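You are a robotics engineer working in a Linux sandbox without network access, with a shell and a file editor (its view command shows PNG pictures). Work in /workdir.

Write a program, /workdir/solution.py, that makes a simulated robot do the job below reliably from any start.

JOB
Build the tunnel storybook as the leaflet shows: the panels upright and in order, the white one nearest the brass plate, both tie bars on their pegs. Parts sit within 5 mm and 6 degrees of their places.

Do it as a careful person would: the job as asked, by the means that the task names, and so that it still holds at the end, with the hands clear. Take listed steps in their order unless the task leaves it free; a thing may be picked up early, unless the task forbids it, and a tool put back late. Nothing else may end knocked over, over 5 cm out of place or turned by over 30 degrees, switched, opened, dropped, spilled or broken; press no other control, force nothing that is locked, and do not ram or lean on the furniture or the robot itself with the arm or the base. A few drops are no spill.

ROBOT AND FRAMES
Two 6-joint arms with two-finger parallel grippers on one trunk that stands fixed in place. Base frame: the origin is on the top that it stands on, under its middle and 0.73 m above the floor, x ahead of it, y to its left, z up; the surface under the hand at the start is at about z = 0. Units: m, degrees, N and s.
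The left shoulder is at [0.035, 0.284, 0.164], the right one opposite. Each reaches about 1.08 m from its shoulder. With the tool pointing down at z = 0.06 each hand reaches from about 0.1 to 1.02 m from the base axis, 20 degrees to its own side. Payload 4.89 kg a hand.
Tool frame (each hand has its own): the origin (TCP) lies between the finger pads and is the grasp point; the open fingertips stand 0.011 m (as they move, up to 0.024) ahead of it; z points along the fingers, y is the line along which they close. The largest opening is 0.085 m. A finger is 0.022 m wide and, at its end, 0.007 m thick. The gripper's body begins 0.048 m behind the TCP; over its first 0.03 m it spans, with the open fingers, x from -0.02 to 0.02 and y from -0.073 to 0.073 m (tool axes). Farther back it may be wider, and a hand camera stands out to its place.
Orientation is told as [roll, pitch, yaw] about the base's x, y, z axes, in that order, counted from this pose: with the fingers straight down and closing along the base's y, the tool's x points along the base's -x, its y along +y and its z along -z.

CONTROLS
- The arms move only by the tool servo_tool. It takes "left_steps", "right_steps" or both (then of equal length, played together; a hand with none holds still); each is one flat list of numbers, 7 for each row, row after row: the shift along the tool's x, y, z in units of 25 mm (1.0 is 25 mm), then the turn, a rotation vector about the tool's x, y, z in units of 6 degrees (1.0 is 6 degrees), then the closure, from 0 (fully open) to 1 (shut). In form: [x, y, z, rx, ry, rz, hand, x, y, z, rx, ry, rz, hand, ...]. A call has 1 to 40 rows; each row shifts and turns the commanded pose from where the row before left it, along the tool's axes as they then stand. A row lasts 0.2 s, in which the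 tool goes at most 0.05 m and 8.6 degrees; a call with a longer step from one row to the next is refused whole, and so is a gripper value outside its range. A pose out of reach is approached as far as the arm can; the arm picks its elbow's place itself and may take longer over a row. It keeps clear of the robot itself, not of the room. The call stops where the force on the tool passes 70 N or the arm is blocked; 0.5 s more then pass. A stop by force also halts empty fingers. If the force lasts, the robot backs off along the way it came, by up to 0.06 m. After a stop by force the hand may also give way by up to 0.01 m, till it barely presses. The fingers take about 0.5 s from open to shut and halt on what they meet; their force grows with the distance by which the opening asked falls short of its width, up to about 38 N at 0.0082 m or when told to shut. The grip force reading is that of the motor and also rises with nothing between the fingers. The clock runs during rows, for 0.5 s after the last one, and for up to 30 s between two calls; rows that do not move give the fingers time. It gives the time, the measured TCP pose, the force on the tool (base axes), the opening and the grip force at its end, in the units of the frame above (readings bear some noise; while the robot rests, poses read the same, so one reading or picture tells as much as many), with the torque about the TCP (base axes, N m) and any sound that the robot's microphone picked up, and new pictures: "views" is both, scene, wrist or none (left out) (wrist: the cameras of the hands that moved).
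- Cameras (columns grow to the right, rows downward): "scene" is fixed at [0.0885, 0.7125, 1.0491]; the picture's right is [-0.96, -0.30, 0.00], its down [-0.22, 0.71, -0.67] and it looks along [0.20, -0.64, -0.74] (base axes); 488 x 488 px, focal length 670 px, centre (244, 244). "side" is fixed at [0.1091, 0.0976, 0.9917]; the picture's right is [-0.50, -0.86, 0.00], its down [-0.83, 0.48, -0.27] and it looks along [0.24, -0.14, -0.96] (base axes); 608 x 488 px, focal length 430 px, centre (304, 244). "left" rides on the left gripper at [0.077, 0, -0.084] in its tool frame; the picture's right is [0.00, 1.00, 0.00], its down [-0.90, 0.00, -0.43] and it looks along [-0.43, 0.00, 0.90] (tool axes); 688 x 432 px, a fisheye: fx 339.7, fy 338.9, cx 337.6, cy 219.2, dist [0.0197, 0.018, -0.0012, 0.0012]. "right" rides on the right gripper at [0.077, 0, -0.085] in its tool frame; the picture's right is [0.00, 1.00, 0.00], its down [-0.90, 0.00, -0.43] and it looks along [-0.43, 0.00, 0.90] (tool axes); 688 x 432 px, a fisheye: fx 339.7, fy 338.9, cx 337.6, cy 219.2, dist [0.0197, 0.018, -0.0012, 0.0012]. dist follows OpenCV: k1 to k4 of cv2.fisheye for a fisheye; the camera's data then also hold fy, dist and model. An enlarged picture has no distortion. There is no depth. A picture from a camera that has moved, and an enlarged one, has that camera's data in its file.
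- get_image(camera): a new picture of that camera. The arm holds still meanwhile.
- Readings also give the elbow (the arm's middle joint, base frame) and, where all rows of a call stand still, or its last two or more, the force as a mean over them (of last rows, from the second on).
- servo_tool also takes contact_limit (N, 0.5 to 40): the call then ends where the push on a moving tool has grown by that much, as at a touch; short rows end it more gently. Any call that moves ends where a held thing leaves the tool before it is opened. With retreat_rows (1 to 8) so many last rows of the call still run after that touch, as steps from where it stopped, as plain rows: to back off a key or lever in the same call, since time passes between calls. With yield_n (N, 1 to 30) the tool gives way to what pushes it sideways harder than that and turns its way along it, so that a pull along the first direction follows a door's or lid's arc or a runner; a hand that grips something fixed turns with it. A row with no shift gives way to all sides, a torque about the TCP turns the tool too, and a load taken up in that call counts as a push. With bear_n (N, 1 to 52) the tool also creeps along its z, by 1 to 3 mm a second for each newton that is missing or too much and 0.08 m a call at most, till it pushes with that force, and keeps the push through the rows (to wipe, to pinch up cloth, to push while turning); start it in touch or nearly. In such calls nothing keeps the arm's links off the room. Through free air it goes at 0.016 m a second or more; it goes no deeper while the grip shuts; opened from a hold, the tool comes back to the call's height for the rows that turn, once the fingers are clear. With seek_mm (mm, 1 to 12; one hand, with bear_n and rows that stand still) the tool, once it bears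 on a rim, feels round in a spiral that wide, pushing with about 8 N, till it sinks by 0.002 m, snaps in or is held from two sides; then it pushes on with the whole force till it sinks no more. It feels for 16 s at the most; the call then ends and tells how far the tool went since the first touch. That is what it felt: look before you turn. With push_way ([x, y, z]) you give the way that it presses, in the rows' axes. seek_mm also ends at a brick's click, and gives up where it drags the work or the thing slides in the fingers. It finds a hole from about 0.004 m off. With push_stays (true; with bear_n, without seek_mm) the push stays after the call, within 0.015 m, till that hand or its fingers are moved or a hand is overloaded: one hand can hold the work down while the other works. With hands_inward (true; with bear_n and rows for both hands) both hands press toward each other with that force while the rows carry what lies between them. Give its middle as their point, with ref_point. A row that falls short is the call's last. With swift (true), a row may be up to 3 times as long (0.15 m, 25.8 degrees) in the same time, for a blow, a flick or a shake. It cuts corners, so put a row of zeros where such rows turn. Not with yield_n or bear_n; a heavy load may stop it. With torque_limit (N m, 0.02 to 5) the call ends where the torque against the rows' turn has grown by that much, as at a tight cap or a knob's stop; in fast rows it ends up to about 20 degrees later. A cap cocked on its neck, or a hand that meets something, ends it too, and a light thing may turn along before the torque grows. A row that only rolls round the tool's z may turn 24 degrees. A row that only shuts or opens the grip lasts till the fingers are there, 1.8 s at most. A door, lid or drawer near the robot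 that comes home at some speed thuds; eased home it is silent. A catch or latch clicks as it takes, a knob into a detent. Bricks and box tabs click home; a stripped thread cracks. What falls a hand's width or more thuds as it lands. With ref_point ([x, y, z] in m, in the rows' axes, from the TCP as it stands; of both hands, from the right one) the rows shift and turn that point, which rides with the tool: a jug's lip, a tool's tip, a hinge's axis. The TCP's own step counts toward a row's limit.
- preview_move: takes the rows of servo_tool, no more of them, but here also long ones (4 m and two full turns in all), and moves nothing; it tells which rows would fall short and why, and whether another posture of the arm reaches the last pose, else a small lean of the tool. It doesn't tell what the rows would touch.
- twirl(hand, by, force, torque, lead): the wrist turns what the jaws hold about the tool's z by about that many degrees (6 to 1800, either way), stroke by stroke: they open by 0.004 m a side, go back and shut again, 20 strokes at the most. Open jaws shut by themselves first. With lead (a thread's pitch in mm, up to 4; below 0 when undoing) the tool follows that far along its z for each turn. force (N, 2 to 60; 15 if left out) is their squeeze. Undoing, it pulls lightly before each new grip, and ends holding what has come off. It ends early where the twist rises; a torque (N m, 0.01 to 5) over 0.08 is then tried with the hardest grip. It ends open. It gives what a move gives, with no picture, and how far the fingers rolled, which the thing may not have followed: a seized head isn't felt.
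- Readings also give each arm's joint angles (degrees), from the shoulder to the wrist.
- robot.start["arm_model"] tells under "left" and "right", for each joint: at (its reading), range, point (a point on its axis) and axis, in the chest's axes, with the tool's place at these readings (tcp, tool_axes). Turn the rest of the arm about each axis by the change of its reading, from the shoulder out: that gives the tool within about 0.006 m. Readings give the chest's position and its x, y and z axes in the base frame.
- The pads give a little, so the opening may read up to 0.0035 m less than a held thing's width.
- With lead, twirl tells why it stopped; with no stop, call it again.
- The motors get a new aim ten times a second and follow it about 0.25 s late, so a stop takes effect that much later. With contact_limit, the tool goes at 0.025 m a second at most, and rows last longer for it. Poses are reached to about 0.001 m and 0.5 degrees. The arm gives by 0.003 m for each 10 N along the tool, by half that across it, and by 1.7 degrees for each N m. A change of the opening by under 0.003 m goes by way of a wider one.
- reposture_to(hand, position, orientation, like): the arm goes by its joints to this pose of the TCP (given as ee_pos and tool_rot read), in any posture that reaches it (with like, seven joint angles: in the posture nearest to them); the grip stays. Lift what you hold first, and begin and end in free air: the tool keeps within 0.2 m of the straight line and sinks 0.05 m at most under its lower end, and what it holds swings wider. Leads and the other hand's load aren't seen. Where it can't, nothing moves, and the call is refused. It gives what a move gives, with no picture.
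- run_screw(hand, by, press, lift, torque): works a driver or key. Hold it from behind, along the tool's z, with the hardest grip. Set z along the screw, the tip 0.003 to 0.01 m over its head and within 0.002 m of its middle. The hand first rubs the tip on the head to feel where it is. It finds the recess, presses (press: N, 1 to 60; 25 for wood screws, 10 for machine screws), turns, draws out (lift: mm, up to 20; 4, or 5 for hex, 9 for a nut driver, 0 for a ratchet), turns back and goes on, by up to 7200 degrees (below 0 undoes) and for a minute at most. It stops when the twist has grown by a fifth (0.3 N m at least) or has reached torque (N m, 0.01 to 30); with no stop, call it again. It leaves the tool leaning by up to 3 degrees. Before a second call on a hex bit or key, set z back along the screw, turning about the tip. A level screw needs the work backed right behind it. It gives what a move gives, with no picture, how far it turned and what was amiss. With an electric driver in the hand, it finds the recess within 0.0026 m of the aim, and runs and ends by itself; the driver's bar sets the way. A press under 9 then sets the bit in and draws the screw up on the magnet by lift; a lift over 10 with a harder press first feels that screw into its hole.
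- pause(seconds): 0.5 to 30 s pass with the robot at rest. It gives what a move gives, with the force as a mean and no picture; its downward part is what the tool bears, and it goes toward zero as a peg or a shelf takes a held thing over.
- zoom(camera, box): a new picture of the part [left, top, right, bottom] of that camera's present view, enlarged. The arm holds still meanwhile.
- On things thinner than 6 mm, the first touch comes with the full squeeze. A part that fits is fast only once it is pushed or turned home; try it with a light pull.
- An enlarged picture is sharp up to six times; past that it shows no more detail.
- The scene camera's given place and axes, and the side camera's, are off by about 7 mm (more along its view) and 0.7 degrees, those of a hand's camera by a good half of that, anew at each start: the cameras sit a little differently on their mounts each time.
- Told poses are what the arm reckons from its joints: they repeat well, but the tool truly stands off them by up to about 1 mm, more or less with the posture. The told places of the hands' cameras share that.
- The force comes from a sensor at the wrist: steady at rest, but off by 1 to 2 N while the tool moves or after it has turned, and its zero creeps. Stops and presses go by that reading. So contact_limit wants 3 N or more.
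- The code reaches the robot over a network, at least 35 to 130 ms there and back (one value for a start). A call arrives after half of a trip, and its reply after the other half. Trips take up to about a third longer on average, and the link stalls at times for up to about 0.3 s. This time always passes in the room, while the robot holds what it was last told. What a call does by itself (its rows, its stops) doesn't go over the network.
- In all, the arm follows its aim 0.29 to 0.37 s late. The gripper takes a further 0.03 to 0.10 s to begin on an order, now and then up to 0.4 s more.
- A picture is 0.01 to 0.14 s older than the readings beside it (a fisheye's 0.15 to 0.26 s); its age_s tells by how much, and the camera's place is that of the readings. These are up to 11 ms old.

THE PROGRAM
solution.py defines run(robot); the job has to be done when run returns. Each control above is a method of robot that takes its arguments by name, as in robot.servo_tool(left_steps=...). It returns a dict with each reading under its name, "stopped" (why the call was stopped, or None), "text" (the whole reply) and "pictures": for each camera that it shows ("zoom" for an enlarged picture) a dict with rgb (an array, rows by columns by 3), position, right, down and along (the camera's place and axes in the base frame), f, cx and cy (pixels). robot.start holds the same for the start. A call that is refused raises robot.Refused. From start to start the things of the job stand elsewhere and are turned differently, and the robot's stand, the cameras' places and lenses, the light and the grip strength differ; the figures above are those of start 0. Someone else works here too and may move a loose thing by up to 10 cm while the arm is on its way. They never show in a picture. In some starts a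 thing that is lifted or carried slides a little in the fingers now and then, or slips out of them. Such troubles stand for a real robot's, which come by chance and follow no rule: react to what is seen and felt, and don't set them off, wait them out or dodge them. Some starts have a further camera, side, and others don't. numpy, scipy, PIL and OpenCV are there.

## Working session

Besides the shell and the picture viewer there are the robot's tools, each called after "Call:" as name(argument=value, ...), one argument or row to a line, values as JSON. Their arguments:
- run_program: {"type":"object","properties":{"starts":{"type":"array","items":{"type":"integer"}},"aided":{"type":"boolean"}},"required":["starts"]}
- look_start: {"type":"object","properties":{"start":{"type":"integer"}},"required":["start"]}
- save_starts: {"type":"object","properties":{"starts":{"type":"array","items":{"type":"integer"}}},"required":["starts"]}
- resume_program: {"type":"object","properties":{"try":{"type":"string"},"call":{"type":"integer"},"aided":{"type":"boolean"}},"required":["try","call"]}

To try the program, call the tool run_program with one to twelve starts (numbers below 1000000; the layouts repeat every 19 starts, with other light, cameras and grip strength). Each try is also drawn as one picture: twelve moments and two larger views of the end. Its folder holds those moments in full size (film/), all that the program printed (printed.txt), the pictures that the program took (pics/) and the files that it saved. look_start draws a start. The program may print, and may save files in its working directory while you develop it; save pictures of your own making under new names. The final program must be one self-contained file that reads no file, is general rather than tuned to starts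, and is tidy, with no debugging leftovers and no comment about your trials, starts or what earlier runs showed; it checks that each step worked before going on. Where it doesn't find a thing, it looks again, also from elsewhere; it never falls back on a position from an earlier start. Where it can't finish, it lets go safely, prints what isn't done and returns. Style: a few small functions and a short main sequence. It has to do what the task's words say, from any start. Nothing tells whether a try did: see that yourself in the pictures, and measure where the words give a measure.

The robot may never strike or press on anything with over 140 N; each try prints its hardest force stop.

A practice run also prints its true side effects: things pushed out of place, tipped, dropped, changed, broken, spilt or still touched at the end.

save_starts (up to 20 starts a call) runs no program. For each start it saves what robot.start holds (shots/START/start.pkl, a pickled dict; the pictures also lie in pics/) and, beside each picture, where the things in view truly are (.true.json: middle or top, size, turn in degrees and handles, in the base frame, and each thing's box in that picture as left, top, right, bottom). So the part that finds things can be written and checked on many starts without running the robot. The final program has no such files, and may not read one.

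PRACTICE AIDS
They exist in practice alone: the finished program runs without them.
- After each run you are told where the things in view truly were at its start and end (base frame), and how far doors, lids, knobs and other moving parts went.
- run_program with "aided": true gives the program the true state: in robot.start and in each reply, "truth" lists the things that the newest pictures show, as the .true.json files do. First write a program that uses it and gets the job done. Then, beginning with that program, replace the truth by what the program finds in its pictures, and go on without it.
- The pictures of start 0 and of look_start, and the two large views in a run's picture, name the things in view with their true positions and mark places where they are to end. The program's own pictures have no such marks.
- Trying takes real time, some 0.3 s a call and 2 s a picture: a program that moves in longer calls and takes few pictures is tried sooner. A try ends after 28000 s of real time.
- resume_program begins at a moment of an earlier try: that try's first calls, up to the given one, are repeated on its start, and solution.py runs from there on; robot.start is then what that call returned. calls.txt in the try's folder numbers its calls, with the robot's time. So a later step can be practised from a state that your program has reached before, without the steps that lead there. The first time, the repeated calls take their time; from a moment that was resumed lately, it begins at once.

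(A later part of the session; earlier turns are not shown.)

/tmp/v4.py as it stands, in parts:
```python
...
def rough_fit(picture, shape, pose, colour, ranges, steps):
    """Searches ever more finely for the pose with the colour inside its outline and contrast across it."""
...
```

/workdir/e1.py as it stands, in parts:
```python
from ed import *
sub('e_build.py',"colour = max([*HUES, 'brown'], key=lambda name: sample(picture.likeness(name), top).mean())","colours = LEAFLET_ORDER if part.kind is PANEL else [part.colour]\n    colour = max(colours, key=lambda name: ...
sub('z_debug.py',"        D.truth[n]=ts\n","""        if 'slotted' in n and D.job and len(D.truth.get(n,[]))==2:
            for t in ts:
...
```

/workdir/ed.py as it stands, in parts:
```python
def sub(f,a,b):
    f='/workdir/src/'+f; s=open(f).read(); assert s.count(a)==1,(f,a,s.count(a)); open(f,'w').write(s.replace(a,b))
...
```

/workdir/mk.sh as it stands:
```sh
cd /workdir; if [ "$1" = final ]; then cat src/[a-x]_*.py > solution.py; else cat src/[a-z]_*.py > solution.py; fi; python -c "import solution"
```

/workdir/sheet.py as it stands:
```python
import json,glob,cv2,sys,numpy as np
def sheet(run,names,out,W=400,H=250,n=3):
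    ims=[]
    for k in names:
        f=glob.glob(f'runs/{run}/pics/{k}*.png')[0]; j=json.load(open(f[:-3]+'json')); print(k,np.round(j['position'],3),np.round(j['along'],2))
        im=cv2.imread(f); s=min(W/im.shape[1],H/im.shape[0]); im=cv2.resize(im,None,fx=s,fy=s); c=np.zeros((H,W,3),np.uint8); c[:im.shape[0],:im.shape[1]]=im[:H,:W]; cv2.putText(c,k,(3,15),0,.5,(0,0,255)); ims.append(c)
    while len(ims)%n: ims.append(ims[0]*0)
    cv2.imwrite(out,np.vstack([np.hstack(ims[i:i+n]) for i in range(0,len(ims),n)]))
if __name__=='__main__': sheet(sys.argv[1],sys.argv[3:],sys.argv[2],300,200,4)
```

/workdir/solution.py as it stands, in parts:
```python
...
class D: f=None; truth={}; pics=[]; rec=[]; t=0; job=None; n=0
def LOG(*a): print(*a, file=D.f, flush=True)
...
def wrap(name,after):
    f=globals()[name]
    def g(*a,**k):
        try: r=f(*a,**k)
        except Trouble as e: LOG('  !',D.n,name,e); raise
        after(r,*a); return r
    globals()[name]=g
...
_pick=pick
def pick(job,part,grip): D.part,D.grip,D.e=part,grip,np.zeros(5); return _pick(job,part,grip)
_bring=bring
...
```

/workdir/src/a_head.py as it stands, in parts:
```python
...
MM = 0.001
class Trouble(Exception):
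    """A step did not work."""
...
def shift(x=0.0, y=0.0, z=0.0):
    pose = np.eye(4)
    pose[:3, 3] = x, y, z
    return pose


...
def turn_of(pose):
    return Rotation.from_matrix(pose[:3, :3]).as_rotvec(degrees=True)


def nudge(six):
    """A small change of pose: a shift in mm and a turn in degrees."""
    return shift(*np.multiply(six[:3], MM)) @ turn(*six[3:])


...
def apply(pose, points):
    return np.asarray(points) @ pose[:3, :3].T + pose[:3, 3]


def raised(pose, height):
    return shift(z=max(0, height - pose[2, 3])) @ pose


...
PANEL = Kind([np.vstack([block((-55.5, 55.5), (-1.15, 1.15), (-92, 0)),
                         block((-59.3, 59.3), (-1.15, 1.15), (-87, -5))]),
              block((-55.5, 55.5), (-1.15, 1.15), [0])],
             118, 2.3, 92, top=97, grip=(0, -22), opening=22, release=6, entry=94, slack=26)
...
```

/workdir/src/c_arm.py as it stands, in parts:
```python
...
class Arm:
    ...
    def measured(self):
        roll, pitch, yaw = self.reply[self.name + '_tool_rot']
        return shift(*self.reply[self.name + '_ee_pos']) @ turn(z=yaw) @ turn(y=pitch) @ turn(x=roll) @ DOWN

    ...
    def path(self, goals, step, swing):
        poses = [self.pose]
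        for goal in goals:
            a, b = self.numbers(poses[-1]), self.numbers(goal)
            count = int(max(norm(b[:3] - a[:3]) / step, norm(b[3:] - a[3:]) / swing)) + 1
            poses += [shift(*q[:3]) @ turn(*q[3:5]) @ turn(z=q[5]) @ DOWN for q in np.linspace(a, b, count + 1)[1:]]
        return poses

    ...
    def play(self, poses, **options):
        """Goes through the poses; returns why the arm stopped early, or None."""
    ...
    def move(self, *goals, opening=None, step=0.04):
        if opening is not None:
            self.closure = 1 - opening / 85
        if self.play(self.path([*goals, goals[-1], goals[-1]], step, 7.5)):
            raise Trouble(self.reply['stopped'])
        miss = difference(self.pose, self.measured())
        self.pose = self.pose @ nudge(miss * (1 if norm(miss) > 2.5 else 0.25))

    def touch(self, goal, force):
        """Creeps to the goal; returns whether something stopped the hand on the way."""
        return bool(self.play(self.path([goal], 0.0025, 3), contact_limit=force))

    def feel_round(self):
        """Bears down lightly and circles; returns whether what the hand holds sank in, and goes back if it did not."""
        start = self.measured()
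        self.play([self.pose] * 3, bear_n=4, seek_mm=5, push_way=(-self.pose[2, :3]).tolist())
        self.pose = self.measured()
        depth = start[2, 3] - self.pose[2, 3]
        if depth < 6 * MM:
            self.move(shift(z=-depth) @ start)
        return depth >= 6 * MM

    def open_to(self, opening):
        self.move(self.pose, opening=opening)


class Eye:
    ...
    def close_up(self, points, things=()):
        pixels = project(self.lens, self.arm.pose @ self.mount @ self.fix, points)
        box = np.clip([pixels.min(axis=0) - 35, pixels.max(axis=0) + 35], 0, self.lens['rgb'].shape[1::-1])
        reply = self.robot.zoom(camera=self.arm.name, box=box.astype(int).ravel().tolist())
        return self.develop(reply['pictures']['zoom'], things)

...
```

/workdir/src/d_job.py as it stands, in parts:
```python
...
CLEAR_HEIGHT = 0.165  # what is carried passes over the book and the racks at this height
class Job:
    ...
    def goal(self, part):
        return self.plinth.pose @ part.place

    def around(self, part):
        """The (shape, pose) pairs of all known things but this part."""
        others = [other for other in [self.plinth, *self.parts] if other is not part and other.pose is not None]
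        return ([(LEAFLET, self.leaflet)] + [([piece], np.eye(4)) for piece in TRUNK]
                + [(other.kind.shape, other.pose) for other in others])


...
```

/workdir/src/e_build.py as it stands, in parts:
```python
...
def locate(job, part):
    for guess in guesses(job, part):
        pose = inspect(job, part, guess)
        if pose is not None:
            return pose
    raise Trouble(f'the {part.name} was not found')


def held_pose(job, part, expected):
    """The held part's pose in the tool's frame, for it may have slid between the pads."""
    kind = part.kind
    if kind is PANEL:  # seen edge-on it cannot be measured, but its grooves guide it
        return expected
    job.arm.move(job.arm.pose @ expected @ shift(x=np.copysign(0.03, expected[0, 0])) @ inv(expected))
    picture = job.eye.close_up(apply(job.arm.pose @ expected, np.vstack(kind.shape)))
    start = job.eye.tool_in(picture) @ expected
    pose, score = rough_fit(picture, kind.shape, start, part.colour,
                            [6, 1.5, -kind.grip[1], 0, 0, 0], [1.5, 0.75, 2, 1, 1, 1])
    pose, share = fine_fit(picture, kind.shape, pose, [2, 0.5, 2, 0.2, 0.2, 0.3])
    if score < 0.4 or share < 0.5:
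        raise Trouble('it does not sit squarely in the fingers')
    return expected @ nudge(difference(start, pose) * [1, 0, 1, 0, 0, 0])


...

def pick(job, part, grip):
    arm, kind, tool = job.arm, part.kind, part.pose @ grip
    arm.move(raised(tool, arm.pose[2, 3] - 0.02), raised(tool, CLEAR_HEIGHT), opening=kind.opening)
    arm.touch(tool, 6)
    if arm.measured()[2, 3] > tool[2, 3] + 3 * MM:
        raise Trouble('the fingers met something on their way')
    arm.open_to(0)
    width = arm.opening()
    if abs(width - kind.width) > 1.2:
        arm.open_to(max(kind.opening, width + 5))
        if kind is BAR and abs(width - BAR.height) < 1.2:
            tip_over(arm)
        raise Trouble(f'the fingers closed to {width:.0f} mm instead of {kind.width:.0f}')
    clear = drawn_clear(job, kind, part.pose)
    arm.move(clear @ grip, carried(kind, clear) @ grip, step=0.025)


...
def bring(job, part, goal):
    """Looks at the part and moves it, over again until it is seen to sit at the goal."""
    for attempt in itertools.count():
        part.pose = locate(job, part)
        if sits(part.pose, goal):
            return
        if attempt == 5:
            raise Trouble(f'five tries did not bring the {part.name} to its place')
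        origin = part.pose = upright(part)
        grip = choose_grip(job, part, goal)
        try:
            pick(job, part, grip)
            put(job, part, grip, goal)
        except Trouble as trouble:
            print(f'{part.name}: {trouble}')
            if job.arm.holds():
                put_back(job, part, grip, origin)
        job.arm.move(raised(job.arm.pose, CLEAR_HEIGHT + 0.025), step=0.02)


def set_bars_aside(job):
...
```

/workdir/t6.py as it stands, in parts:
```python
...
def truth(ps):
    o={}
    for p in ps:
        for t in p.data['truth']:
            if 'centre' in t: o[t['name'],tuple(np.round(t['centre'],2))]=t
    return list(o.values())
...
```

Call:
resume_program(
  try="056_start100",
  call=148,
  aided=true,
)

```text
start 100: the program ran to its end; ended at 368 s after 26 calls; force stops 0; side effects: tb teal is still touched; picture: runs/058_start100/film.png
truly, at the start (base frame, m): black pleated side middle [0.424, 0.15, 0.069], turned -178.0 degrees; black pleated side middle [0.441, -0.252, 0.069], turned -166.0 degrees; white painted panel middle [0.349, -0.275, 0.051], turned -76.0 degrees; green painted panel middle [0.24, 0.143, 0.051], turned -88.0 degrees; yellow painted panel middle [0.261, -0.296, 0.051], turned -76.0 degrees; teal painted panel middle [0.375, 0.148, 0.051], turned -88.0 degrees; pink painted panel middle [0.393, -0.264, 0.051], turned -76.0 degrees; blue painted panel middle [0.285, 0.145, 0.051], turned -88.0 degrees; red painted panel middle [0.305, -0.285, 0.051], turned -76.0 degrees; orange painted panel middle [0.33, 0.147, 0.051], turned -88.0 degrees; dark tie bar middle [0.134, -0.261, 0.005], turned 61.0 degrees; dark tie bar middle [0.143, -0.025, 0.005], turned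 98.0 degrees; storybook leaflet middle [0.608, -0.098, 0.133], turned -88.0 degrees; slotted rack middle [0.338, 0.147, 0.01], turned -88.0 degrees; brown front cover middle [0.49, 0.442, 0.014], turned -90.0 degrees; orange page flap middle [0.405, 0.42, 0.012], turned to -0.0 degrees (shut 180.0, open 0.0)
truly, at the end (base frame, m): black pleated side middle [0.34, -0.005, 0.076], turned -90.0 degrees; black pleated side middle [0.34, -0.121, 0.076], turned 90.0 degrees; white painted panel middle [0.346, -0.275, 0.051], turned -76.0 degrees; green painted panel middle [0.234, 0.143, 0.051], turned -88.0 degrees; yellow painted panel middle [0.259, -0.297, 0.051], turned -76.0 degrees; teal painted panel middle [0.36, 0.147, 0.084], turned -88.0 degrees; pink painted panel middle [0.348, -0.063, 0.078], turned -90.0 degrees; blue painted panel middle [0.366, -0.064, 0.078], turned -90.0 degrees; red painted panel middle [0.382, -0.063, 0.078], turned -90.0 degrees; orange painted panel middle [0.399, -0.063, 0.078], turned -90.0 degrees; dark tie bar middle [0.134, -0.261, 0.005], turned 61.0 degrees; dark tie bar middle [0.143, -0.025, 0.005], turned 98.0 degrees; slotted rack middle [0.333, 0.147, 0.01], turned -88.0 degrees; dark wooden plinth middle [0.34, -0.063, 0.019], turned -90.0 degrees; orange page flap middle [0.405, 0.42, 0.012], turned to -0.0 degrees (shut 180.0, open 0.0); purple page flap middle [0.265, 0.42, 0.012], turned to -0.0 degrees (shut 180.0, open 0.0)
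truly, parts that move: orange page flap turns from 180 (shut) to 0 (open) degrees: -0 at the start, -0 to -0 on the way, -0 at the end; purple page flap turns from 180 (shut) to 0 (open) degrees: -0 at the start, -0 to -0 on the way, -0 at the end
```

```bash
cd /workdir && cat runs/058_start100/o.txt | cut -c1-220; ls runs/058_start100/pics | grep png | tr '\n' ' '; python sheet.py 058_start100 a.png 187 192 195 199 204 206 2>&1 | tail -1
```

```text
calib tips [  0.   -0.  213.1] [-0.6, 0.1, 0.0] 85.1 panel [-1.2 49.1 21. ] -88.0 90 rack [-0.6 37. ]
  touch 1 6.8
touch tips [-1.6 14.7 21.8] [-0.4, 0.3, 0.9] 0.0 panel [-1.2 49.1 21. ] -88.0 90 rack [-0.6 37. ]
fwd tips [-1.7 27.7 18.2] [1.5, 1.9, 5.3] 0.0 panel [-2.2 49.1 28. ] -88.0 61 rack [-0.6 37. ]
back tips [-1.4 19.7 14.8] [0.0, 0.0, 4.5] 0.0 panel [-2.2 49.1 28. ] -88.0 61 rack [-1.6 37.1]
up tips [-1.4 20.4 73.8] [-0.1, -0.3, -0.3] 0.0 panel [-2.2 49.1 28. ] -88.0 61 rack [-1.6 37.1]
behind tips [-1.4 73.3 25.3] [-0.2, 0.2, 0.4] 49.599999999999994 panel [-2.2 49.1 28. ] -88.0 61 rack [-1.6 37.1]
  MOVED 17 teal painted panel [[0.32, 0.145, 0.028]] -> [0.325, 0.146, 0.035] -88.0 51
arc tips [-1.1 55.8 42.8] [-0.8, 0.4, -0.3] 49.599999999999994 panel [-1.4 44.1 35. ] -88.0 51 rack [-0.6 37. ]
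  MOVED 19 teal painted panel [[0.325, 0.146, 0.035]] -> [0.337, 0.146, 0.046] -88.0 30
arc tips [-0.9 30.5 63.4] [0.0, 0.6, -0.1] 49.599999999999994 panel [-1.8 32.1 46. ] -88.0 30 rack [-0.6 37. ]
  MOVED 21 teal painted panel [[0.337, 0.146, 0.046]] -> [0.348, 0.146, 0.05] -88.0 15
arc tips [-1.4  8.3 73.1] [-0.6, 0.1, -0.3] 49.599999999999994 panel [-2.2 21.1 50. ] -88.0 15 rack [-0.6 37. ]
shut tips [-1.4  8.5 73.1] [-1.3, 0.0, -0.1] 1.9 panel [-1.6  9.1 51. ] -88.0 1 rack [-0.6 37. ]
lift tips [ -1.4   8.6 106.1] [-0.4, 0.1, -0.1] 1.9 panel [-1.6  9.1 84. ] -88.0 0 rack [-0.6 36. ]
END calls 26 t 367.4 real 72 cpu 0
180_left.png 182_left.png 183_left.png 186_left.png 188_left.png 191_left.png 193_left.png 196_left.png 198_left.png 200_left.png 202_left.png 205_left.png 207_left.png IndexError: list index out of range
```

View /workdir/a.png

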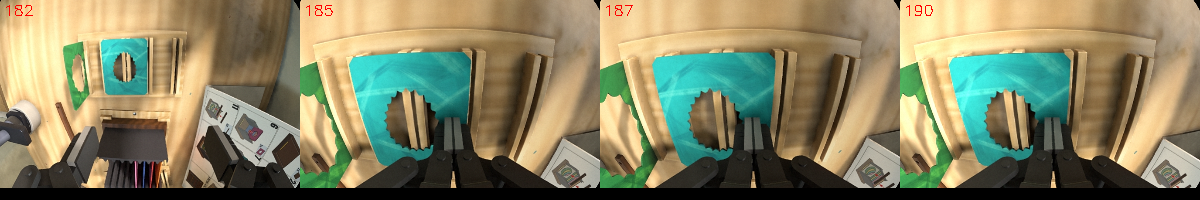

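```bash
cd /workdir && cat y_resume5.txt; echo ------; cat y_resume6.txt; echo -----; cat sheet.py; for r in 017_start18 037_start62 038_start60 055_start101 056_start100 040_start69; do echo $r; ls runs/$r | tr '\n' ' ' | cut -c1-200; echo; tail -3 runs/$r/printed.txt; done
```

```text
def resumed(robot,ref):
    import glob
    robot.start['arm_model']=pickle.load(open(glob.glob('/workdir/shots/*/start.pkl')[0],'rb'))['arm_model']
    robot.start['pictures']=robot.get_image(camera='left')['pictures']
    job=Job(robot); rec=pickle.load(open('/workdir/runs/%s/rec.pkl'%ref,'rb'))
    job.eye.fix,job.plinth.pose=rec[1],rec[2]
    job.arm.move(raised(job.arm.pose,.3)); job.leaflet=find_leaflet(job,overview(job)); LOG('calib',job.leaflet[:3,3]*1000)
    return job
def run(robot):
    job=resumed(robot,'052_start93')
    for p in job.parts[:-1]: p.built,p.pose=True,job.goal(p)
    job.parts[-1].pose=nudge([135,6,10,0,0,4])
    try: bring(job,job.parts[-1],job.goal(job.parts[-1]))
    except Trouble as t: print(t)
------
def run(robot):
    import glob
    robot.start['arm_model']=pickle.load(open(glob.glob('/workdir/shots/*/start.pkl')[0],'rb'))['arm_model']
    robot.start['pictures']=robot.get_image(camera='left')['pictures']
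    job=Job(robot); job.arm.move(raised(job.arm.pose,.3)); pics=overview(job)
    job.plinth.pose=shift(*D.truth['dark wooden plinth'][0]['centre'][:2],.032)
    job.leaflet=find_leaflet(job,pics); LOG('calib',job.leaflet[:3,3]*1000)
    for p in job.parts:
        e=true_of(p,job.goal(p))
        if e is not None and norm(e[:3])<4: p.built,p.pose=True,job.goal(p)
    find_parts(job,pics)
    p=next(p for p in job.parts if not p.built)
    try: bring(job,p,job.goal(p))
    except Trouble as t: print(t)
    let_go(job.arm)
-----
import json,glob,cv2,sys,numpy as np
def sheet(run,names,out,W=400,H=250,n=3):
    ims=[]
    for k in names:
        f=glob.glob(f'runs/{run}/pics/{k}*.png')[0]; j=json.load(open(f[:-3]+'json')); print(k,np.round(j['position'],3),np.round(j['along'],2))
        im=cv2.imread(f); s=min(W/im.shape[1],H/im.shape[0]); im=cv2.resize(im,None,fx=s,fy=s); c=np.zeros((H,W,3),np.uint8); c[:im.shape[0],:im.shape[1]]=im[:H,:W]; cv2.putText(c,k,(3,15),0,.5,(0,0,255)); ims.append(c)
    while len(ims)%n: ims.append(ims[0]*0)
    cv2.imwrite(out,np.vstack([np.hstack(ims[i:i+n]) for i in range(0,len(ims),n)]))
if __name__=='__main__': sheet(sys.argv[1],sys.argv[3:],sys.argv[2],300,200,4)
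017_start18
calls.txt film film.png o.txt p104.pkl p107.pkl p12.pkl p120.pkl p123.pkl p136.pkl p139.pkl p15.pkl p152.pkl p155.pkl p164.pkl p167.pkl p171.pkl p174.pkl p177.pkl p18.pkl p180.pkl p183.pkl p186.pkl p1

teal panel: stopped in row 9 (left hand): the held thing left the tool; the commanded pose is now the measured one
Stopped: the teal panel was not found
Not in place: teal panel, yellow panel, green panel, white panel, back tie bar, front tie bar
037_start62
calls.txt film film.png pics printed.txt solution.py 

yellow panel: stopped in row 10 (left hand): the held thing left the tool; the commanded pose is now the measured one
Stopped: the yellow panel was not found
Not in place: yellow panel, green panel, white panel, back tie bar, front tie bar
038_start60
calls.txt film film.png o.txt p104.pkl p107.pkl p116.pkl p119.pkl p12.pkl p123.pkl p126.pkl p129.pkl p132.pkl p135.pkl p138.pkl p147.pkl p15.pkl p154.pkl p157.pkl p164.pkl p173.pkl p175.pkl p18.pkl p2

red panel: the fingers closed to 14 mm instead of 2
Stopped: five tries did not bring the red panel to its place
Not in place: red panel, blue panel, pink panel, teal panel, yellow panel, green panel, white panel, back tie bar, front tie bar
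055_start101
calls.txt film film.png pics printed.txt solution.py 

teal panel: stopped in row 10 (left hand): the held thing left the tool; the commanded pose is now the measured one
Stopped: the teal panel was not found
Not in place: teal panel, yellow panel, green panel, white panel, back tie bar, front tie bar
056_start100
calls.txt film film.png o.txt p106.pkl p109.pkl p12.pkl p123.pkl p126.pkl p140.pkl p143.pkl p15.pkl p152.pkl p155.pkl p159.pkl p162.pkl p165.pkl p168.pkl p171.pkl p174.pkl p177.pkl p18.pkl p180.pkl p1

teal panel: stopped in row 9 (left hand): the held thing left the tool; the commanded pose is now the measured one
Stopped: the teal panel was not found
Not in place: teal panel, yellow panel, green panel, white panel, back tie bar, front tie bar
040_start69
calls.txt film film.png pics printed.txt solution.py 

green panel: it does not go in
Stopped: the green panel was not found
Not in place: green panel, white panel, back tie bar, front tie bar
```

```bash
cd /workdir && python sheet.py 058_start100 a.png 188 193 196 200 205 207 2>&1 | tail -1; cat y_inject.txt
```

```text
207 [0.357 0.224 0.215] [ 0.01 -0.43 -0.9 ]
_run0=run
def run(robot):
    _run0(robot)
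    if not all(p.built for p in D.job.parts): LOG('TROUBLE',pic_id(D.job.eye.wide()))
    verdict(D.job)
_done=set(); _pick0=pick; _held0=held_pose
def once(k): 
    r=k not in _done; _done.add(k); return r
def pick(job,part,grip):
    lean={'red panel':5,'teal panel':-6,'green panel':4,'white panel':-5,'yellow panel':3.3,'front tie bar':6}.get(part.name,0)
    if lean and once(('p',part.name)): LOG('  INJECT lean',lean); grip=shift(z=-.01)@turn(y=lean)@shift(z=.01)@grip
    return _pick0(job,part,grip)
def held_pose(job,part,e):
    r=_held0(job,part,e)
    for n,six in (('left side',[2.5,0,0,0,0,0]),('right side',[0,0,7,0,0,0]),('right side',[-2.5,0,0,0,0,0])):
        if n==part.name and once((n,tuple(six))): LOG('  INJECT',six); return r@nudge(six)
    return r
```

View /workdir/a.png

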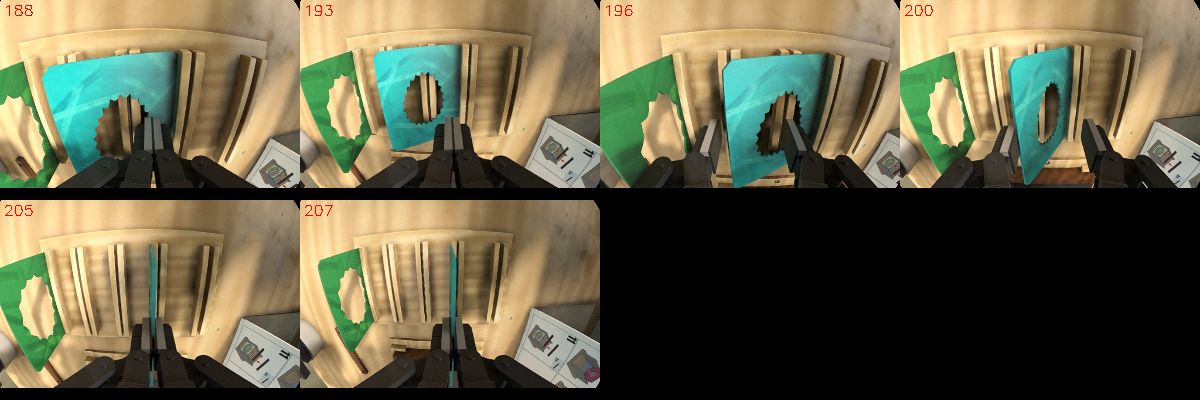

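```bash
cd /workdir && cat ed.py
cp -r src old/src_v6
python - <<'E'
import glob,re,collections
c=collections.Counter()
for f in glob.glob('runs/0[2-5]*/o.txt'):
    part=None
    for l in open(f):
        if l.startswith('#'): part=l
        if l.startswith('  grip') and part and 'panel' in part: c[re.sub(r'-0\.','0.',' '.join(l.split()[1:])).replace('[ ','[')]+=1
print(c.most_common())
E
cat sh.sh
```

```text
def sub(f,a,b):
    f='/workdir/src/'+f; s=open(f).read(); assert s.count(a)==1,(f,a,s.count(a)); open(f,'w').write(s.replace(a,b))
def between(f,a,b,new):
    f='/workdir/src/'+f; s=open(f).read(); i=s.index(a); j=s.index(b,i) if b else len(s); open(f,'w').write(s[:i]+new+s[j:])
[('[0. 0. 1.]', 230), ('[0. 0. -1.]', 116), ('[0. -8. 1.]', 10), ('[0. -8. -1.]', 5)]
# compact log
sed -n '/calib/,$p' $1/o.txt | sed 's/  */ /g; s/99999[0-9]*//g; s/00000[0-9]*//g; s/; the commanded pose is now the measured one//g; s/\[ /[/g; s/ \]/]/g; s/\. / /g; s/\.\]/]/g' | awk '/ cand/{sub(/\].*/,"]"); sub(/ cand/,""); printf "%s;",$0; next} /^#|END|TROUB/{printf "\n"} / rough/{printf " r%s",$4; next} / fine/{printf " f%s",$3; next} {printf "%s |",$0}'; echo
```

```bash
cd /workdir && python - <<'E'
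from ed import *
sub('e_build.py','''def held_pose(job, part, expected):''','''def toppled_pose(job, part, grip):
    """The pose of a panel that has toppled from its slot and lies flat on the rack, or None."""
    job.arm.move(raised(part.pose @ grip, 0.22), opening=85)
    for way in (1, -1):
        pose = part.pose @ nudge([0, 97 * way, -76, -90 * way, 0, 0])
        picture = job.eye.close_up(apply(pose, PANEL.shape[0]), job.around(part))
        pose, score = rough_fit(picture, PANEL.shape[:1], pose, part.colour, [16, 0, 12, 0, 6, 0], [2, 1, 2, 1, 2, 1])
        if score > 0.6:
            return pose
    return None


def held_pose(job, part, expected):''')
sub('e_build.py','''def pick(job, part, grip):
    arm, kind, tool = job.arm, part.kind, part.pose @ grip
    arm.move(raised(tool, arm.pose[2, 3] - 0.02), raised(tool, CLEAR_HEIGHT), opening=kind.opening)
    arm.touch(tool, 6)
''','''def stand_up(arm, slot, toppled, grip):
    """Drags a toppled panel's foot into the gap beside its slot, then raises its far edge with one finger."""
    along, foot, _ = apply(inv(slot) @ toppled, [0, 0, -PANEL.height * MM]) / MM
    way = np.sign(slot[:3, 1] @ toppled[:3, 2])

    def tips_at(aside, height):
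        return slot @ nudge([along, aside * way, height - PANEL.top - PANEL.grip[1], 0, 0, 0]) @ grip

    arm.move(tips_at(foot * way + 12, 100), opening=0)
    arm.touch(tips_at(foot * way + 12, 16), 3)
    for aside in (29, 21):
        arm.drag(tips_at(aside, 0))
    arm.move(tips_at(21, 75), tips_at(73, 75), step=0.02)
    arm.open_to(50)
    arm.touch(tips_at(73, 26), 5)
    arm.move(*(tips_at(92 * np.cos(a) - 15.5, 92 * np.sin(a) - 15) for a in np.radians(range(26, 77, 10))), step=0.005)


def pick(job, part, grip, toppled):
    arm, kind, tool = job.arm, part.kind, part.pose @ grip
    arm.move(raised(tool, arm.pose[2, 3] - 0.02), raised(tool, CLEAR_HEIGHT), opening=kind.opening)
    if toppled is None:
        arm.touch(tool, 6)
    else:
        stand_up(arm, part.pose, toppled, grip)
        tool = arm.pose
''')
sub('e_build.py','''    clear = drawn_clear(job, kind, part.pose)
''','''    clear = drawn_clear(job, kind, tool @ inv(grip))
''')
sub('e_build.py','''    for attempt in itertools.count():
        part.pose = locate(job, part)
''','''    toppled = None
    for attempt in itertools.count():
        if toppled is None:
            part.pose = locate(job, part)
''')
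sub('e_build.py','pick(job, part, grip)\n','pick(job, part, grip, toppled)\n')
sub('e_build.py','''CLEAR_HEIGHT + 0.025), step=0.02)
''','''CLEAR_HEIGHT + 0.025), step=0.02)
        toppled = toppled_pose(job, part, grip) if part.kind is PANEL and part.pose is not goal else None
''')
sub('c_arm.py','''    def feel_round(self):''','''    def drag(self, goal):
        """Bears down lightly while the hand goes to above the goal."""
        self.play(self.path([shift(*(goal - self.pose)[:2, 3]) @ self.pose] * 6, 0.001, 3), bear_n=5)
        self.pose = self.measured()

    def feel_round(self):''')
sub('z_debug.py','def pick(job,part,grip): D.part,D.grip,D.e=part,grip,np.zeros(5); return _pick(job,part,grip)','def pick(job,part,grip,top): D.part,D.grip,D.e=(part if top is None else None),grip,np.zeros(5); _pick(job,part,grip,top); D.part=part')
E
cat y_keep.txt > y_topple.txt; cat >> y_topple.txt <<'E'
_done=set(); _pick0=pick; _dc=drawn_clear; RNG=np.random.default_rng()
def where(part,slot):
    t=D.truth[part.colour+' painted panel'][0]; return np.r_[apply(inv(slot),t['centre'])/MM+[0,0,97],t['tilt'],(t['yaw']-turn_of(slot)[2]+90)%180-90]
wrap('toppled_pose',lambda r,job,part,g:LOG('  TOPPLED',D.n,where(part,part.pose),None if r is None else apply(inv(part.pose)@r,[0,0,-.046])[:2]/MM))
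wrap('stand_up',lambda r,arm,slot,t,g:LOG('  STOOD',D.n))
class Staged(Exception): pass
def pick(job,part,grip,top):
    global drawn_clear
    if part.kind is not PANEL or part.name in _done: return _pick0(job,part,grip,top)
    _done.add(part.name); arm=job.arm
    rk=min(D.truth['slotted rack'],key=lambda r:norm(r['centre']-part.pose[:3,3])); c=apply(inv(part.pose),rk['centre'])[1]/MM
    near=[apply(inv(part.pose),p.pose[:3,3])/MM for p in job.parts if p is not part and not p.built and p.kind is PANEL]
    back=np.sign(part.pose[0,1])
    ways=[w for w in (1,-1) if not any(abs(q[0])<60 and 0<q[1]*w<115 for q in near) and not (w==-back and c*back>80)]
    def stop(*a): raise Staged()
    drawn_clear=stop
    try: _pick0(job,part,grip,top)
    except Staged: pass
    finally: drawn_clear=_dc
    D.part=None
    if ways:
        w=RNG.choice(ways); u=RNG.uniform(3.5,6); LOG('  STAGE',w*back,'%.0f'%(c*back))
        P=lambda s,z,a:part.pose@nudge([0,s*w,z-92,-a*w,0,0])@shift(z=.092)@grip
        arm.move(P(0,20,0),P(u,20,0),P(u,16.5,12),step=.01); arm.open_to(22); arm.move(raised(part.pose@grip,.15),step=.02)
    else: arm.open_to(10); LOG('  STAGE none')
    raise Trouble('staged')
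E
cp y_topple.txt src/y_test.py; sh mk.sh
```

```text
Traceback (most recent call last):
  File "<string>", line 1, in <module>
    import solution
  File "/workdir/solution.py", line 929, in <module>
    wrap('toppled_pose',lambda r,job,part,g:LOG('  TOPPLED',D.n,where(part,part.pose),None if r is None else apply(inv(part.pose)@r,[0,0,-.046])[:2]/MM))
    ^^^^
NameError: name 'wrap' is not defined
```

Call:
run_program(
  starts=[100,101,18],
  aided=true,
)

```text
start 100: the program crashed; ended at 0 s after 0 calls; force stops 0; side effects: none; picture: runs/059_start100/film.png
truly, at the start (base frame, m): black pleated side middle [0.424, 0.15, 0.069], turned -178.0 degrees; black pleated side middle [0.441, -0.252, 0.069], turned -166.0 degrees; white painted panel middle [0.349, -0.275, 0.051], turned -76.0 degrees; green painted panel middle [0.24, 0.143, 0.051], turned -88.0 degrees; yellow painted panel middle [0.261, -0.296, 0.051], turned -76.0 degrees; teal painted panel middle [0.375, 0.148, 0.051], turned -88.0 degrees; pink painted panel middle [0.393, -0.264, 0.051], turned -76.0 degrees; blue painted panel middle [0.285, 0.145, 0.051], turned -88.0 degrees; red painted panel middle [0.305, -0.285, 0.051], turned -76.0 degrees; orange painted panel middle [0.33, 0.147, 0.051], turned -88.0 degrees; dark tie bar middle [0.134, -0.261, 0.005], turned 61.0 degrees; dark tie bar middle [0.143, -0.025, 0.005], turned 98.0 degrees; storybook leaflet middle [0.608, -0.098, 0.133], turned -88.0 degrees; slotted rack middle [0.338, 0.147, 0.01], turned -88.0 degrees; brown front cover middle [0.49, 0.442, 0.014], turned -90.0 degrees; orange page flap middle [0.405, 0.42, 0.012], turned to -0.0 degrees (shut 180.0, open 0.0)
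truly, at the end (base frame, m): black pleated side middle [0.424, 0.15, 0.069], turned -178.0 degrees; black pleated side middle [0.441, -0.252, 0.069], turned -166.0 degrees; white painted panel middle [0.349, -0.275, 0.051], turned -76.0 degrees; green painted panel middle [0.24, 0.143, 0.051], turned -88.0 degrees; yellow painted panel middle [0.261, -0.296, 0.051], turned -76.0 degrees; teal painted panel middle [0.375, 0.148, 0.051], turned -88.0 degrees; pink painted panel middle [0.393, -0.264, 0.051], turned -76.0 degrees; blue painted panel middle [0.285, 0.145, 0.051], turned -88.0 degrees; red painted panel middle [0.305, -0.285, 0.051], turned -76.0 degrees; orange painted panel middle [0.33, 0.147, 0.051], turned -88.0 degrees; dark tie bar middle [0.134, -0.261, 0.005], turned 61.0 degrees; dark tie bar middle [0.143, -0.025, 0.005], turned 98.0 degrees; storybook leaflet middle [0.608, -0.098, 0.133], turned -88.0 degrees; slotted rack middle [0.338, 0.147, 0.01], turned -88.0 degrees; brown front cover middle [0.49, 0.442, 0.014], turned -90.0 degrees; orange page flap middle [0.405, 0.42, 0.012], turned to -0.0 degrees (shut 180.0, open 0.0)
truly, parts that move: orange page flap turns from 180 (shut) to 0 (open) degrees: -0 at the start, -0 to -0 on the way, -0 at the end
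Traceback (most recent call last):
  File "solution.py", line 929, in <module>
    wrap('toppled_pose',lambda r,job,part,g:LOG('  TOPPLED',D.n,where(part,part.pose),None if r is None else apply(inv(part.pose)@r,[0,0,-.046])[:2]/MM))
    ^^^^
NameError: name 'wrap' is not defined

start 101: the program crashed; ended at 0 s after 0 calls; force stops 0; side effects: none; picture: runs/059_start101/film.png
truly, at the start (base frame, m): black pleated side middle [0.368, 0.201, 0.069], turned -150.0 degrees; black pleated side middle [0.389, -0.282, 0.069], turned -176.0 degrees; white painted panel middle [0.294, -0.288, 0.051], turned -86.0 degrees; green painted panel middle [0.207, 0.109, 0.051], turned -60.0 degrees; yellow painted panel middle [0.205, -0.294, 0.051], turned -86.0 degrees; teal painted panel middle [0.324, 0.176, 0.051], turned -60.0 degrees; pink painted panel middle [0.339, -0.285, 0.051], turned -86.0 degrees; blue painted panel middle [0.246, 0.131, 0.051], turned -60.0 degrees; red painted panel middle [0.249, -0.291, 0.051], turned -86.0 degrees; orange painted panel middle [0.285, 0.154, 0.051], turned -60.0 degrees; dark tie bar middle [0.162, -0.086, 0.005], turned 151.0 degrees; dark tie bar middle [0.475, -0.056, 0.005], turned -98.0 degrees; storybook leaflet middle [0.617, 0.008, 0.133], turned -89.0 degrees; orange page flap middle [0.405, 0.42, 0.012], turned to -0.0 degrees (shut 180.0, open 0.0); brown front cover middle [0.49, 0.442, 0.014], turned -90.0 degrees; orange fold-up page middle [0.35, 0.442, 0.012], turned -90.0 degrees
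truly, at the end (base frame, m): black pleated side middle [0.368, 0.201, 0.069], turned -150.0 degrees; black pleated side middle [0.389, -0.282, 0.069], turned -176.0 degrees; white painted panel middle [0.294, -0.288, 0.051], turned -86.0 degrees; green painted panel middle [0.207, 0.109, 0.051], turned -60.0 degrees; yellow painted panel middle [0.205, -0.294, 0.051], turned -86.0 degrees; teal painted panel middle [0.324, 0.176, 0.051], turned -60.0 degrees; pink painted panel middle [0.339, -0.285, 0.051], turned -86.0 degrees; blue painted panel middle [0.246, 0.131, 0.051], turned -60.0 degrees; red painted panel middle [0.249, -0.291, 0.051], turned -86.0 degrees; orange painted panel middle [0.285, 0.154, 0.051], turned -60.0 degrees; dark tie bar middle [0.162, -0.086, 0.005], turned 151.0 degrees; dark tie bar middle [0.475, -0.056, 0.005], turned -98.0 degrees; storybook leaflet middle [0.617, 0.008, 0.133], turned -89.0 degrees; orange page flap middle [0.405, 0.42, 0.012], turned to -0.0 degrees (shut 180.0, open 0.0); brown front cover middle [0.49, 0.442, 0.014], turned -90.0 degrees; orange fold-up page middle [0.35, 0.442, 0.012], turned -90.0 degrees
truly, parts that move: orange page flap turns from 180 (shut) to 0 (open) degrees: -0 at the start, -0 to -0 on the way, -0 at the end
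Traceback (most recent call last):
  File "solution.py", line 929, in <module>
    wrap('toppled_pose',lambda r,job,part,g:LOG('  TOPPLED',D.n,where(part,part.pose),None if r is None else apply(inv(part.pose)@r,[0,0,-.046])[:2]/MM))
    ^^^^
NameError: name 'wrap' is not defined

start 18: the program crashed; ended at 0 s after 0 calls; force stops 0; side effects: none; picture: runs/059_start18/film.png
truly, at the start (base frame, m): black pleated side middle [0.401, 0.079, 0.069], turned -178.0 degrees; black pleated side middle [0.473, -0.36, 0.069], turned 171.0 degrees; white painted panel middle [0.379, -0.345, 0.051], turned -99.0 degrees; green painted panel middle [0.216, 0.074, 0.051], turned -88.0 degrees; yellow painted panel middle [0.29, -0.331, 0.051], turned -99.0 degrees; teal painted panel middle [0.351, 0.078, 0.051], turned -88.0 degrees; pink painted panel middle [0.424, -0.352, 0.051], turned -99.0 degrees; blue painted panel middle [0.261, 0.075, 0.051], turned -88.0 degrees; red painted panel middle [0.335, -0.338, 0.051], turned -99.0 degrees; orange painted panel middle [0.306, 0.076, 0.051], turned -88.0 degrees; dark tie bar middle [0.114, -0.102, 0.005], turned 61.0 degrees; dark tie bar middle [0.516, -0.12, 0.005], turned -89.0 degrees; slotted rack middle [0.387, -0.346, 0.01], turned -99.0 degrees; storybook leaflet middle [0.657, -0.034, 0.133], turned -86.0 degrees; dark wooden plinth middle [0.39, -0.112, 0.019], turned -90.0 degrees; slotted rack middle [0.314, 0.076, 0.01], turned -88.0 degrees
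truly, at the end (base frame, m): black pleated side middle [0.401, 0.079, 0.069], turned -178.0 degrees; black pleated side middle [0.473, -0.36, 0.069], turned 171.0 degrees; white painted panel middle [0.379, -0.345, 0.051], turned -99.0 degrees; green painted panel middle [0.216, 0.074, 0.051], turned -88.0 degrees; yellow painted panel middle [0.29, -0.331, 0.051], turned -99.0 degrees; teal painted panel middle [0.351, 0.078, 0.051], turned -88.0 degrees; pink painted panel middle [0.424, -0.352, 0.051], turned -99.0 degrees; blue painted panel middle [0.261, 0.075, 0.051], turned -88.0 degrees; red painted panel middle [0.335, -0.338, 0.051], turned -99.0 degrees; orange painted panel middle [0.306, 0.076, 0.051], turned -88.0 degrees; dark tie bar middle [0.114, -0.102, 0.005], turned 61.0 degrees; dark tie bar middle [0.516, -0.12, 0.005], turned -89.0 degrees; slotted rack middle [0.387, -0.346, 0.01], turned -99.0 degrees; storybook leaflet middle [0.657, -0.034, 0.133], turned -86.0 degrees; dark wooden plinth middle [0.39, -0.112, 0.019], turned -90.0 degrees; slotted rack middle [0.314, 0.076, 0.01], turned -88.0 degrees
Traceback (most recent call last):
  File "solution.py", line 929, in <module>
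    wrap('toppled_pose',lambda r,job,part,g:LOG('  TOPPLED',D.n,where(part,part.pose),None if r is None else apply(inv(part.pose)@r,[0,0,-.046])[:2]/MM))
    ^^^^
NameError: name 'wrap' is not defined
```

```bash
cd /workdir && tail -n +6 y_topple.txt > z_topple.txt && rm y_topple.txt && head -3 z_topple.txt && cp y_keep.txt src/y_test.py && cp z_topple.txt src/z_more.py && sh mk.sh && echo built
```

```text
_done=set(); _pick0=pick; _dc=drawn_clear; RNG=np.random.default_rng()
def where(part,slot):
    t=D.truth[part.colour+' painted panel'][0]; return np.r_[apply(inv(slot),t['centre'])/MM+[0,0,97],t['tilt'],(t['yaw']-turn_of(slot)[2]+90)%180-90]
built
```

Call:
run_program(
  starts=[100,101,18],
  aided=true,
)

```text
start 100: the program ran to its end; ended at 496 s after 237 calls; force stops 0; side effects: none; picture: runs/060_start100/film.png
truly, at the start (base frame, m): black pleated side middle [0.424, 0.15, 0.069], turned -178.0 degrees; black pleated side middle [0.441, -0.252, 0.069], turned -166.0 degrees; white painted panel middle [0.349, -0.275, 0.051], turned -76.0 degrees; green painted panel middle [0.24, 0.143, 0.051], turned -88.0 degrees; yellow painted panel middle [0.261, -0.296, 0.051], turned -76.0 degrees; teal painted panel middle [0.375, 0.148, 0.051], turned -88.0 degrees; pink painted panel middle [0.393, -0.264, 0.051], turned -76.0 degrees; blue painted panel middle [0.285, 0.145, 0.051], turned -88.0 degrees; red painted panel middle [0.305, -0.285, 0.051], turned -76.0 degrees; orange painted panel middle [0.33, 0.147, 0.051], turned -88.0 degrees; dark tie bar middle [0.134, -0.261, 0.005], turned 61.0 degrees; dark tie bar middle [0.143, -0.025, 0.005], turned 98.0 degrees; storybook leaflet middle [0.608, -0.098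, 0.133], turned -88.0 degrees; slotted rack middle [0.338, 0.147, 0.01], turned -88.0 degrees; brown front cover middle [0.49, 0.442, 0.014], turned -90.0 degrees; orange page flap middle [0.405, 0.42, 0.012], turned to -0.0 degrees (shut 180.0, open 0.0)
truly, at the end (base frame, m): black pleated side middle [0.34, -0.004, 0.076], turned -90.0 degrees; black pleated side middle [0.34, -0.121, 0.076], turned 90.0 degrees; white painted panel middle [0.349, -0.277, 0.051], turned -76.0 degrees; green painted panel middle [0.236, 0.143, 0.051], turned -88.0 degrees; yellow painted panel middle [0.261, -0.298, 0.051], turned -76.0 degrees; teal painted panel middle [0.372, 0.148, 0.051], turned -88.0 degrees; pink painted panel middle [0.448, -0.253, 0.021], turned -76.0 degrees; blue painted panel middle [0.366, -0.063, 0.078], turned -90.0 degrees; red painted panel middle [0.383, -0.063, 0.078], turned -90.0 degrees; orange painted panel middle [0.4, -0.062, 0.078], turned -90.0 degrees; dark tie bar middle [0.134, -0.261, 0.005], turned 61.0 degrees; dark tie bar middle [0.143, -0.025, 0.005], turned 98.0 degrees; slotted rack middle [0.357, -0.275, 0.01], turned -76.0 degrees; storybook leaflet middle [0.608, -0.098, 0.133], turned -88.0 degrees; dark wooden plinth middle [0.34, -0.062, 0.019], turned -90.0 degrees
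truly, parts that move: orange page flap turns from 180 (shut) to 0 (open) degrees: -0 at the start, -0 to -0 on the way, -0 at the end; purple page flap turns from 180 (shut) to 0 (open) degrees: -0 at the start, -0 to -0 on the way, -0 at the end
orange panel: staged
red panel: staged
blue panel: staged
pink panel: staged
pink panel: the fingers closed to 0 mm instead of 2
pink panel: the fingers closed to 0 mm instead of 2
pink panel: the fingers closed to 0 mm instead of 2
pink panel: the fingers closed to 0 mm instead of 2
Stopped: five tries did not bring the pink panel to its place
Not in place: pink panel, teal panel, yellow panel, green panel, white panel, back tie bar, front tie bar

start 101: the program ran to its end; ended at 538 s after 260 calls; force stops 0; side effects: none; picture: runs/060_start101/film.png
truly, at the start (base frame, m): black pleated side middle [0.368, 0.201, 0.069], turned -150.0 degrees; black pleated side middle [0.389, -0.282, 0.069], turned -176.0 degrees; white painted panel middle [0.294, -0.288, 0.051], turned -86.0 degrees; green painted panel middle [0.207, 0.109, 0.051], turned -60.0 degrees; yellow painted panel middle [0.205, -0.294, 0.051], turned -86.0 degrees; teal painted panel middle [0.324, 0.176, 0.051], turned -60.0 degrees; pink painted panel middle [0.339, -0.285, 0.051], turned -86.0 degrees; blue painted panel middle [0.246, 0.131, 0.051], turned -60.0 degrees; red painted panel middle [0.249, -0.291, 0.051], turned -86.0 degrees; orange painted panel middle [0.285, 0.154, 0.051], turned -60.0 degrees; dark tie bar middle [0.162, -0.086, 0.005], turned 151.0 degrees; dark tie bar middle [0.475, -0.056, 0.005], turned -98.0 degrees; storybook leaflet middle [0.617, 0.008, 0.133], turned -89.0 degrees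; orange page flap middle [0.405, 0.42, 0.012], turned to -0.0 degrees (shut 180.0, open 0.0); brown front cover middle [0.49, 0.442, 0.014], turned -90.0 degrees; orange fold-up page middle [0.35, 0.442, 0.012], turned -90.0 degrees
truly, at the end (base frame, m): black pleated side middle [0.34, -0.121, 0.076], turned 90.0 degrees; black pleated side middle [0.34, -0.005, 0.076], turned -90.0 degrees; white painted panel middle [0.297, -0.289, 0.051], turned -86.0 degrees; green painted panel middle [0.208, 0.11, 0.051], turned -60.0 degrees; yellow painted panel middle [0.207, -0.294, 0.051], turned -86.0 degrees; teal painted panel middle [0.326, 0.176, 0.051], turned -60.0 degrees; pink painted panel middle [0.402, -0.282, 0.021], turned -86.0 degrees; blue painted panel middle [0.366, -0.063, 0.078], turned -90.0 degrees; red painted panel middle [0.383, -0.063, 0.078], turned -90.0 degrees; orange painted panel middle [0.4, -0.062, 0.078], turned -90.0 degrees; dark tie bar middle [0.162, -0.086, 0.005], turned 151.0 degrees; dark tie bar middle [0.139, 0.041, 0.005], turned -60.0 degrees; slotted rack middle [0.305, -0.288, 0.01], turned -86.0 degrees; dark wooden plinth middle [0.34, -0.063, 0.019], turned -90.0 degrees
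truly, parts that move: orange page flap turns from 180 (shut) to 0 (open) degrees: -0 at the start, -0 to -0 on the way, -0 at the end; purple page flap turns from 180 (shut) to 0 (open) degrees: -0 at the start, -0 to -0 on the way, -0 at the end
orange panel: staged
red panel: staged
blue panel: staged
pink panel: staged
pink panel: the fingers closed to 0 mm instead of 2
pink panel: the fingers closed to 0 mm instead of 2
pink panel: the fingers closed to 0 mm instead of 2
pink panel: the fingers closed to 0 mm instead of 2
Stopped: five tries did not bring the pink panel to its place
Not in place: pink panel, teal panel, yellow panel, green panel, white panel, back tie bar, front tie bar

start 18: the program ran to its end; ended at 525 s after 258 calls; force stops 0; side effects: none; picture: runs/060_start18/film.png
truly, at the start (base frame, m): black pleated side middle [0.401, 0.079, 0.069], turned -178.0 degrees; black pleated side middle [0.473, -0.36, 0.069], turned 171.0 degrees; white painted panel middle [0.379, -0.345, 0.051], turned -99.0 degrees; green painted panel middle [0.216, 0.074, 0.051], turned -88.0 degrees; yellow painted panel middle [0.29, -0.331, 0.051], turned -99.0 degrees; teal painted panel middle [0.351, 0.078, 0.051], turned -88.0 degrees; pink painted panel middle [0.424, -0.352, 0.051], turned -99.0 degrees; blue painted panel middle [0.261, 0.075, 0.051], turned -88.0 degrees; red painted panel middle [0.335, -0.338, 0.051], turned -99.0 degrees; orange painted panel middle [0.306, 0.076, 0.051], turned -88.0 degrees; dark tie bar middle [0.114, -0.102, 0.005], turned 61.0 degrees; dark tie bar middle [0.516, -0.12, 0.005], turned -89.0 degrees; slotted rack middle [0.387, -0.346, 0.01], turned -99.0 degrees; storybook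 leaflet middle [0.657, -0.034, 0.133], turned -86.0 degrees; dark wooden plinth middle [0.39, -0.112, 0.019], turned -90.0 degrees; slotted rack middle [0.314, 0.076, 0.01], turned -88.0 degrees
truly, at the end (base frame, m): black pleated side middle [0.391, -0.054, 0.076], turned -90.0 degrees; black pleated side middle [0.391, -0.171, 0.076], turned 90.0 degrees; white painted panel middle [0.38, -0.345, 0.051], turned -99.0 degrees; green painted panel middle [0.217, 0.074, 0.051], turned -89.0 degrees; yellow painted panel middle [0.292, -0.331, 0.051], turned -99.0 degrees; teal painted panel middle [0.352, 0.077, 0.051], turned -88.0 degrees; pink painted panel middle [0.485, -0.363, 0.021], turned -99.0 degrees; blue painted panel middle [0.416, -0.112, 0.078], turned -90.0 degrees; red painted panel middle [0.433, -0.112, 0.078], turned -90.0 degrees; orange painted panel middle [0.45, -0.113, 0.078], turned -90.0 degrees; dark tie bar middle [0.114, -0.102, 0.005], turned 61.0 degrees; dark tie bar middle [0.128, 0.066, 0.005], turned -90.0 degrees; slotted rack middle [0.388, -0.347, 0.01], turned -99.0 degrees; dark wooden plinth middle [0.39, -0.113, 0.019], turned -90.0 degrees
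truly, parts that move: orange page flap turns from 180 (shut) to 0 (open) degrees: -0 at the start, -0 to -0 on the way, -0 at the end; purple page flap turns from 180 (shut) to 0 (open) degrees: -0 at the start, -0 to -0 on the way, -0 at the end
orange panel: staged
red panel: staged
blue panel: staged
pink panel: staged
pink panel: the fingers closed to 0 mm instead of 2
pink panel: the fingers closed to 0 mm instead of 2
pink panel: the fingers closed to 0 mm instead of 2
pink panel: the fingers closed to 0 mm instead of 2
Stopped: five tries did not bring the pink panel to its place
Not in place: pink panel, teal panel, yellow panel, green panel, white panel, back tie bar, front tie bar
```

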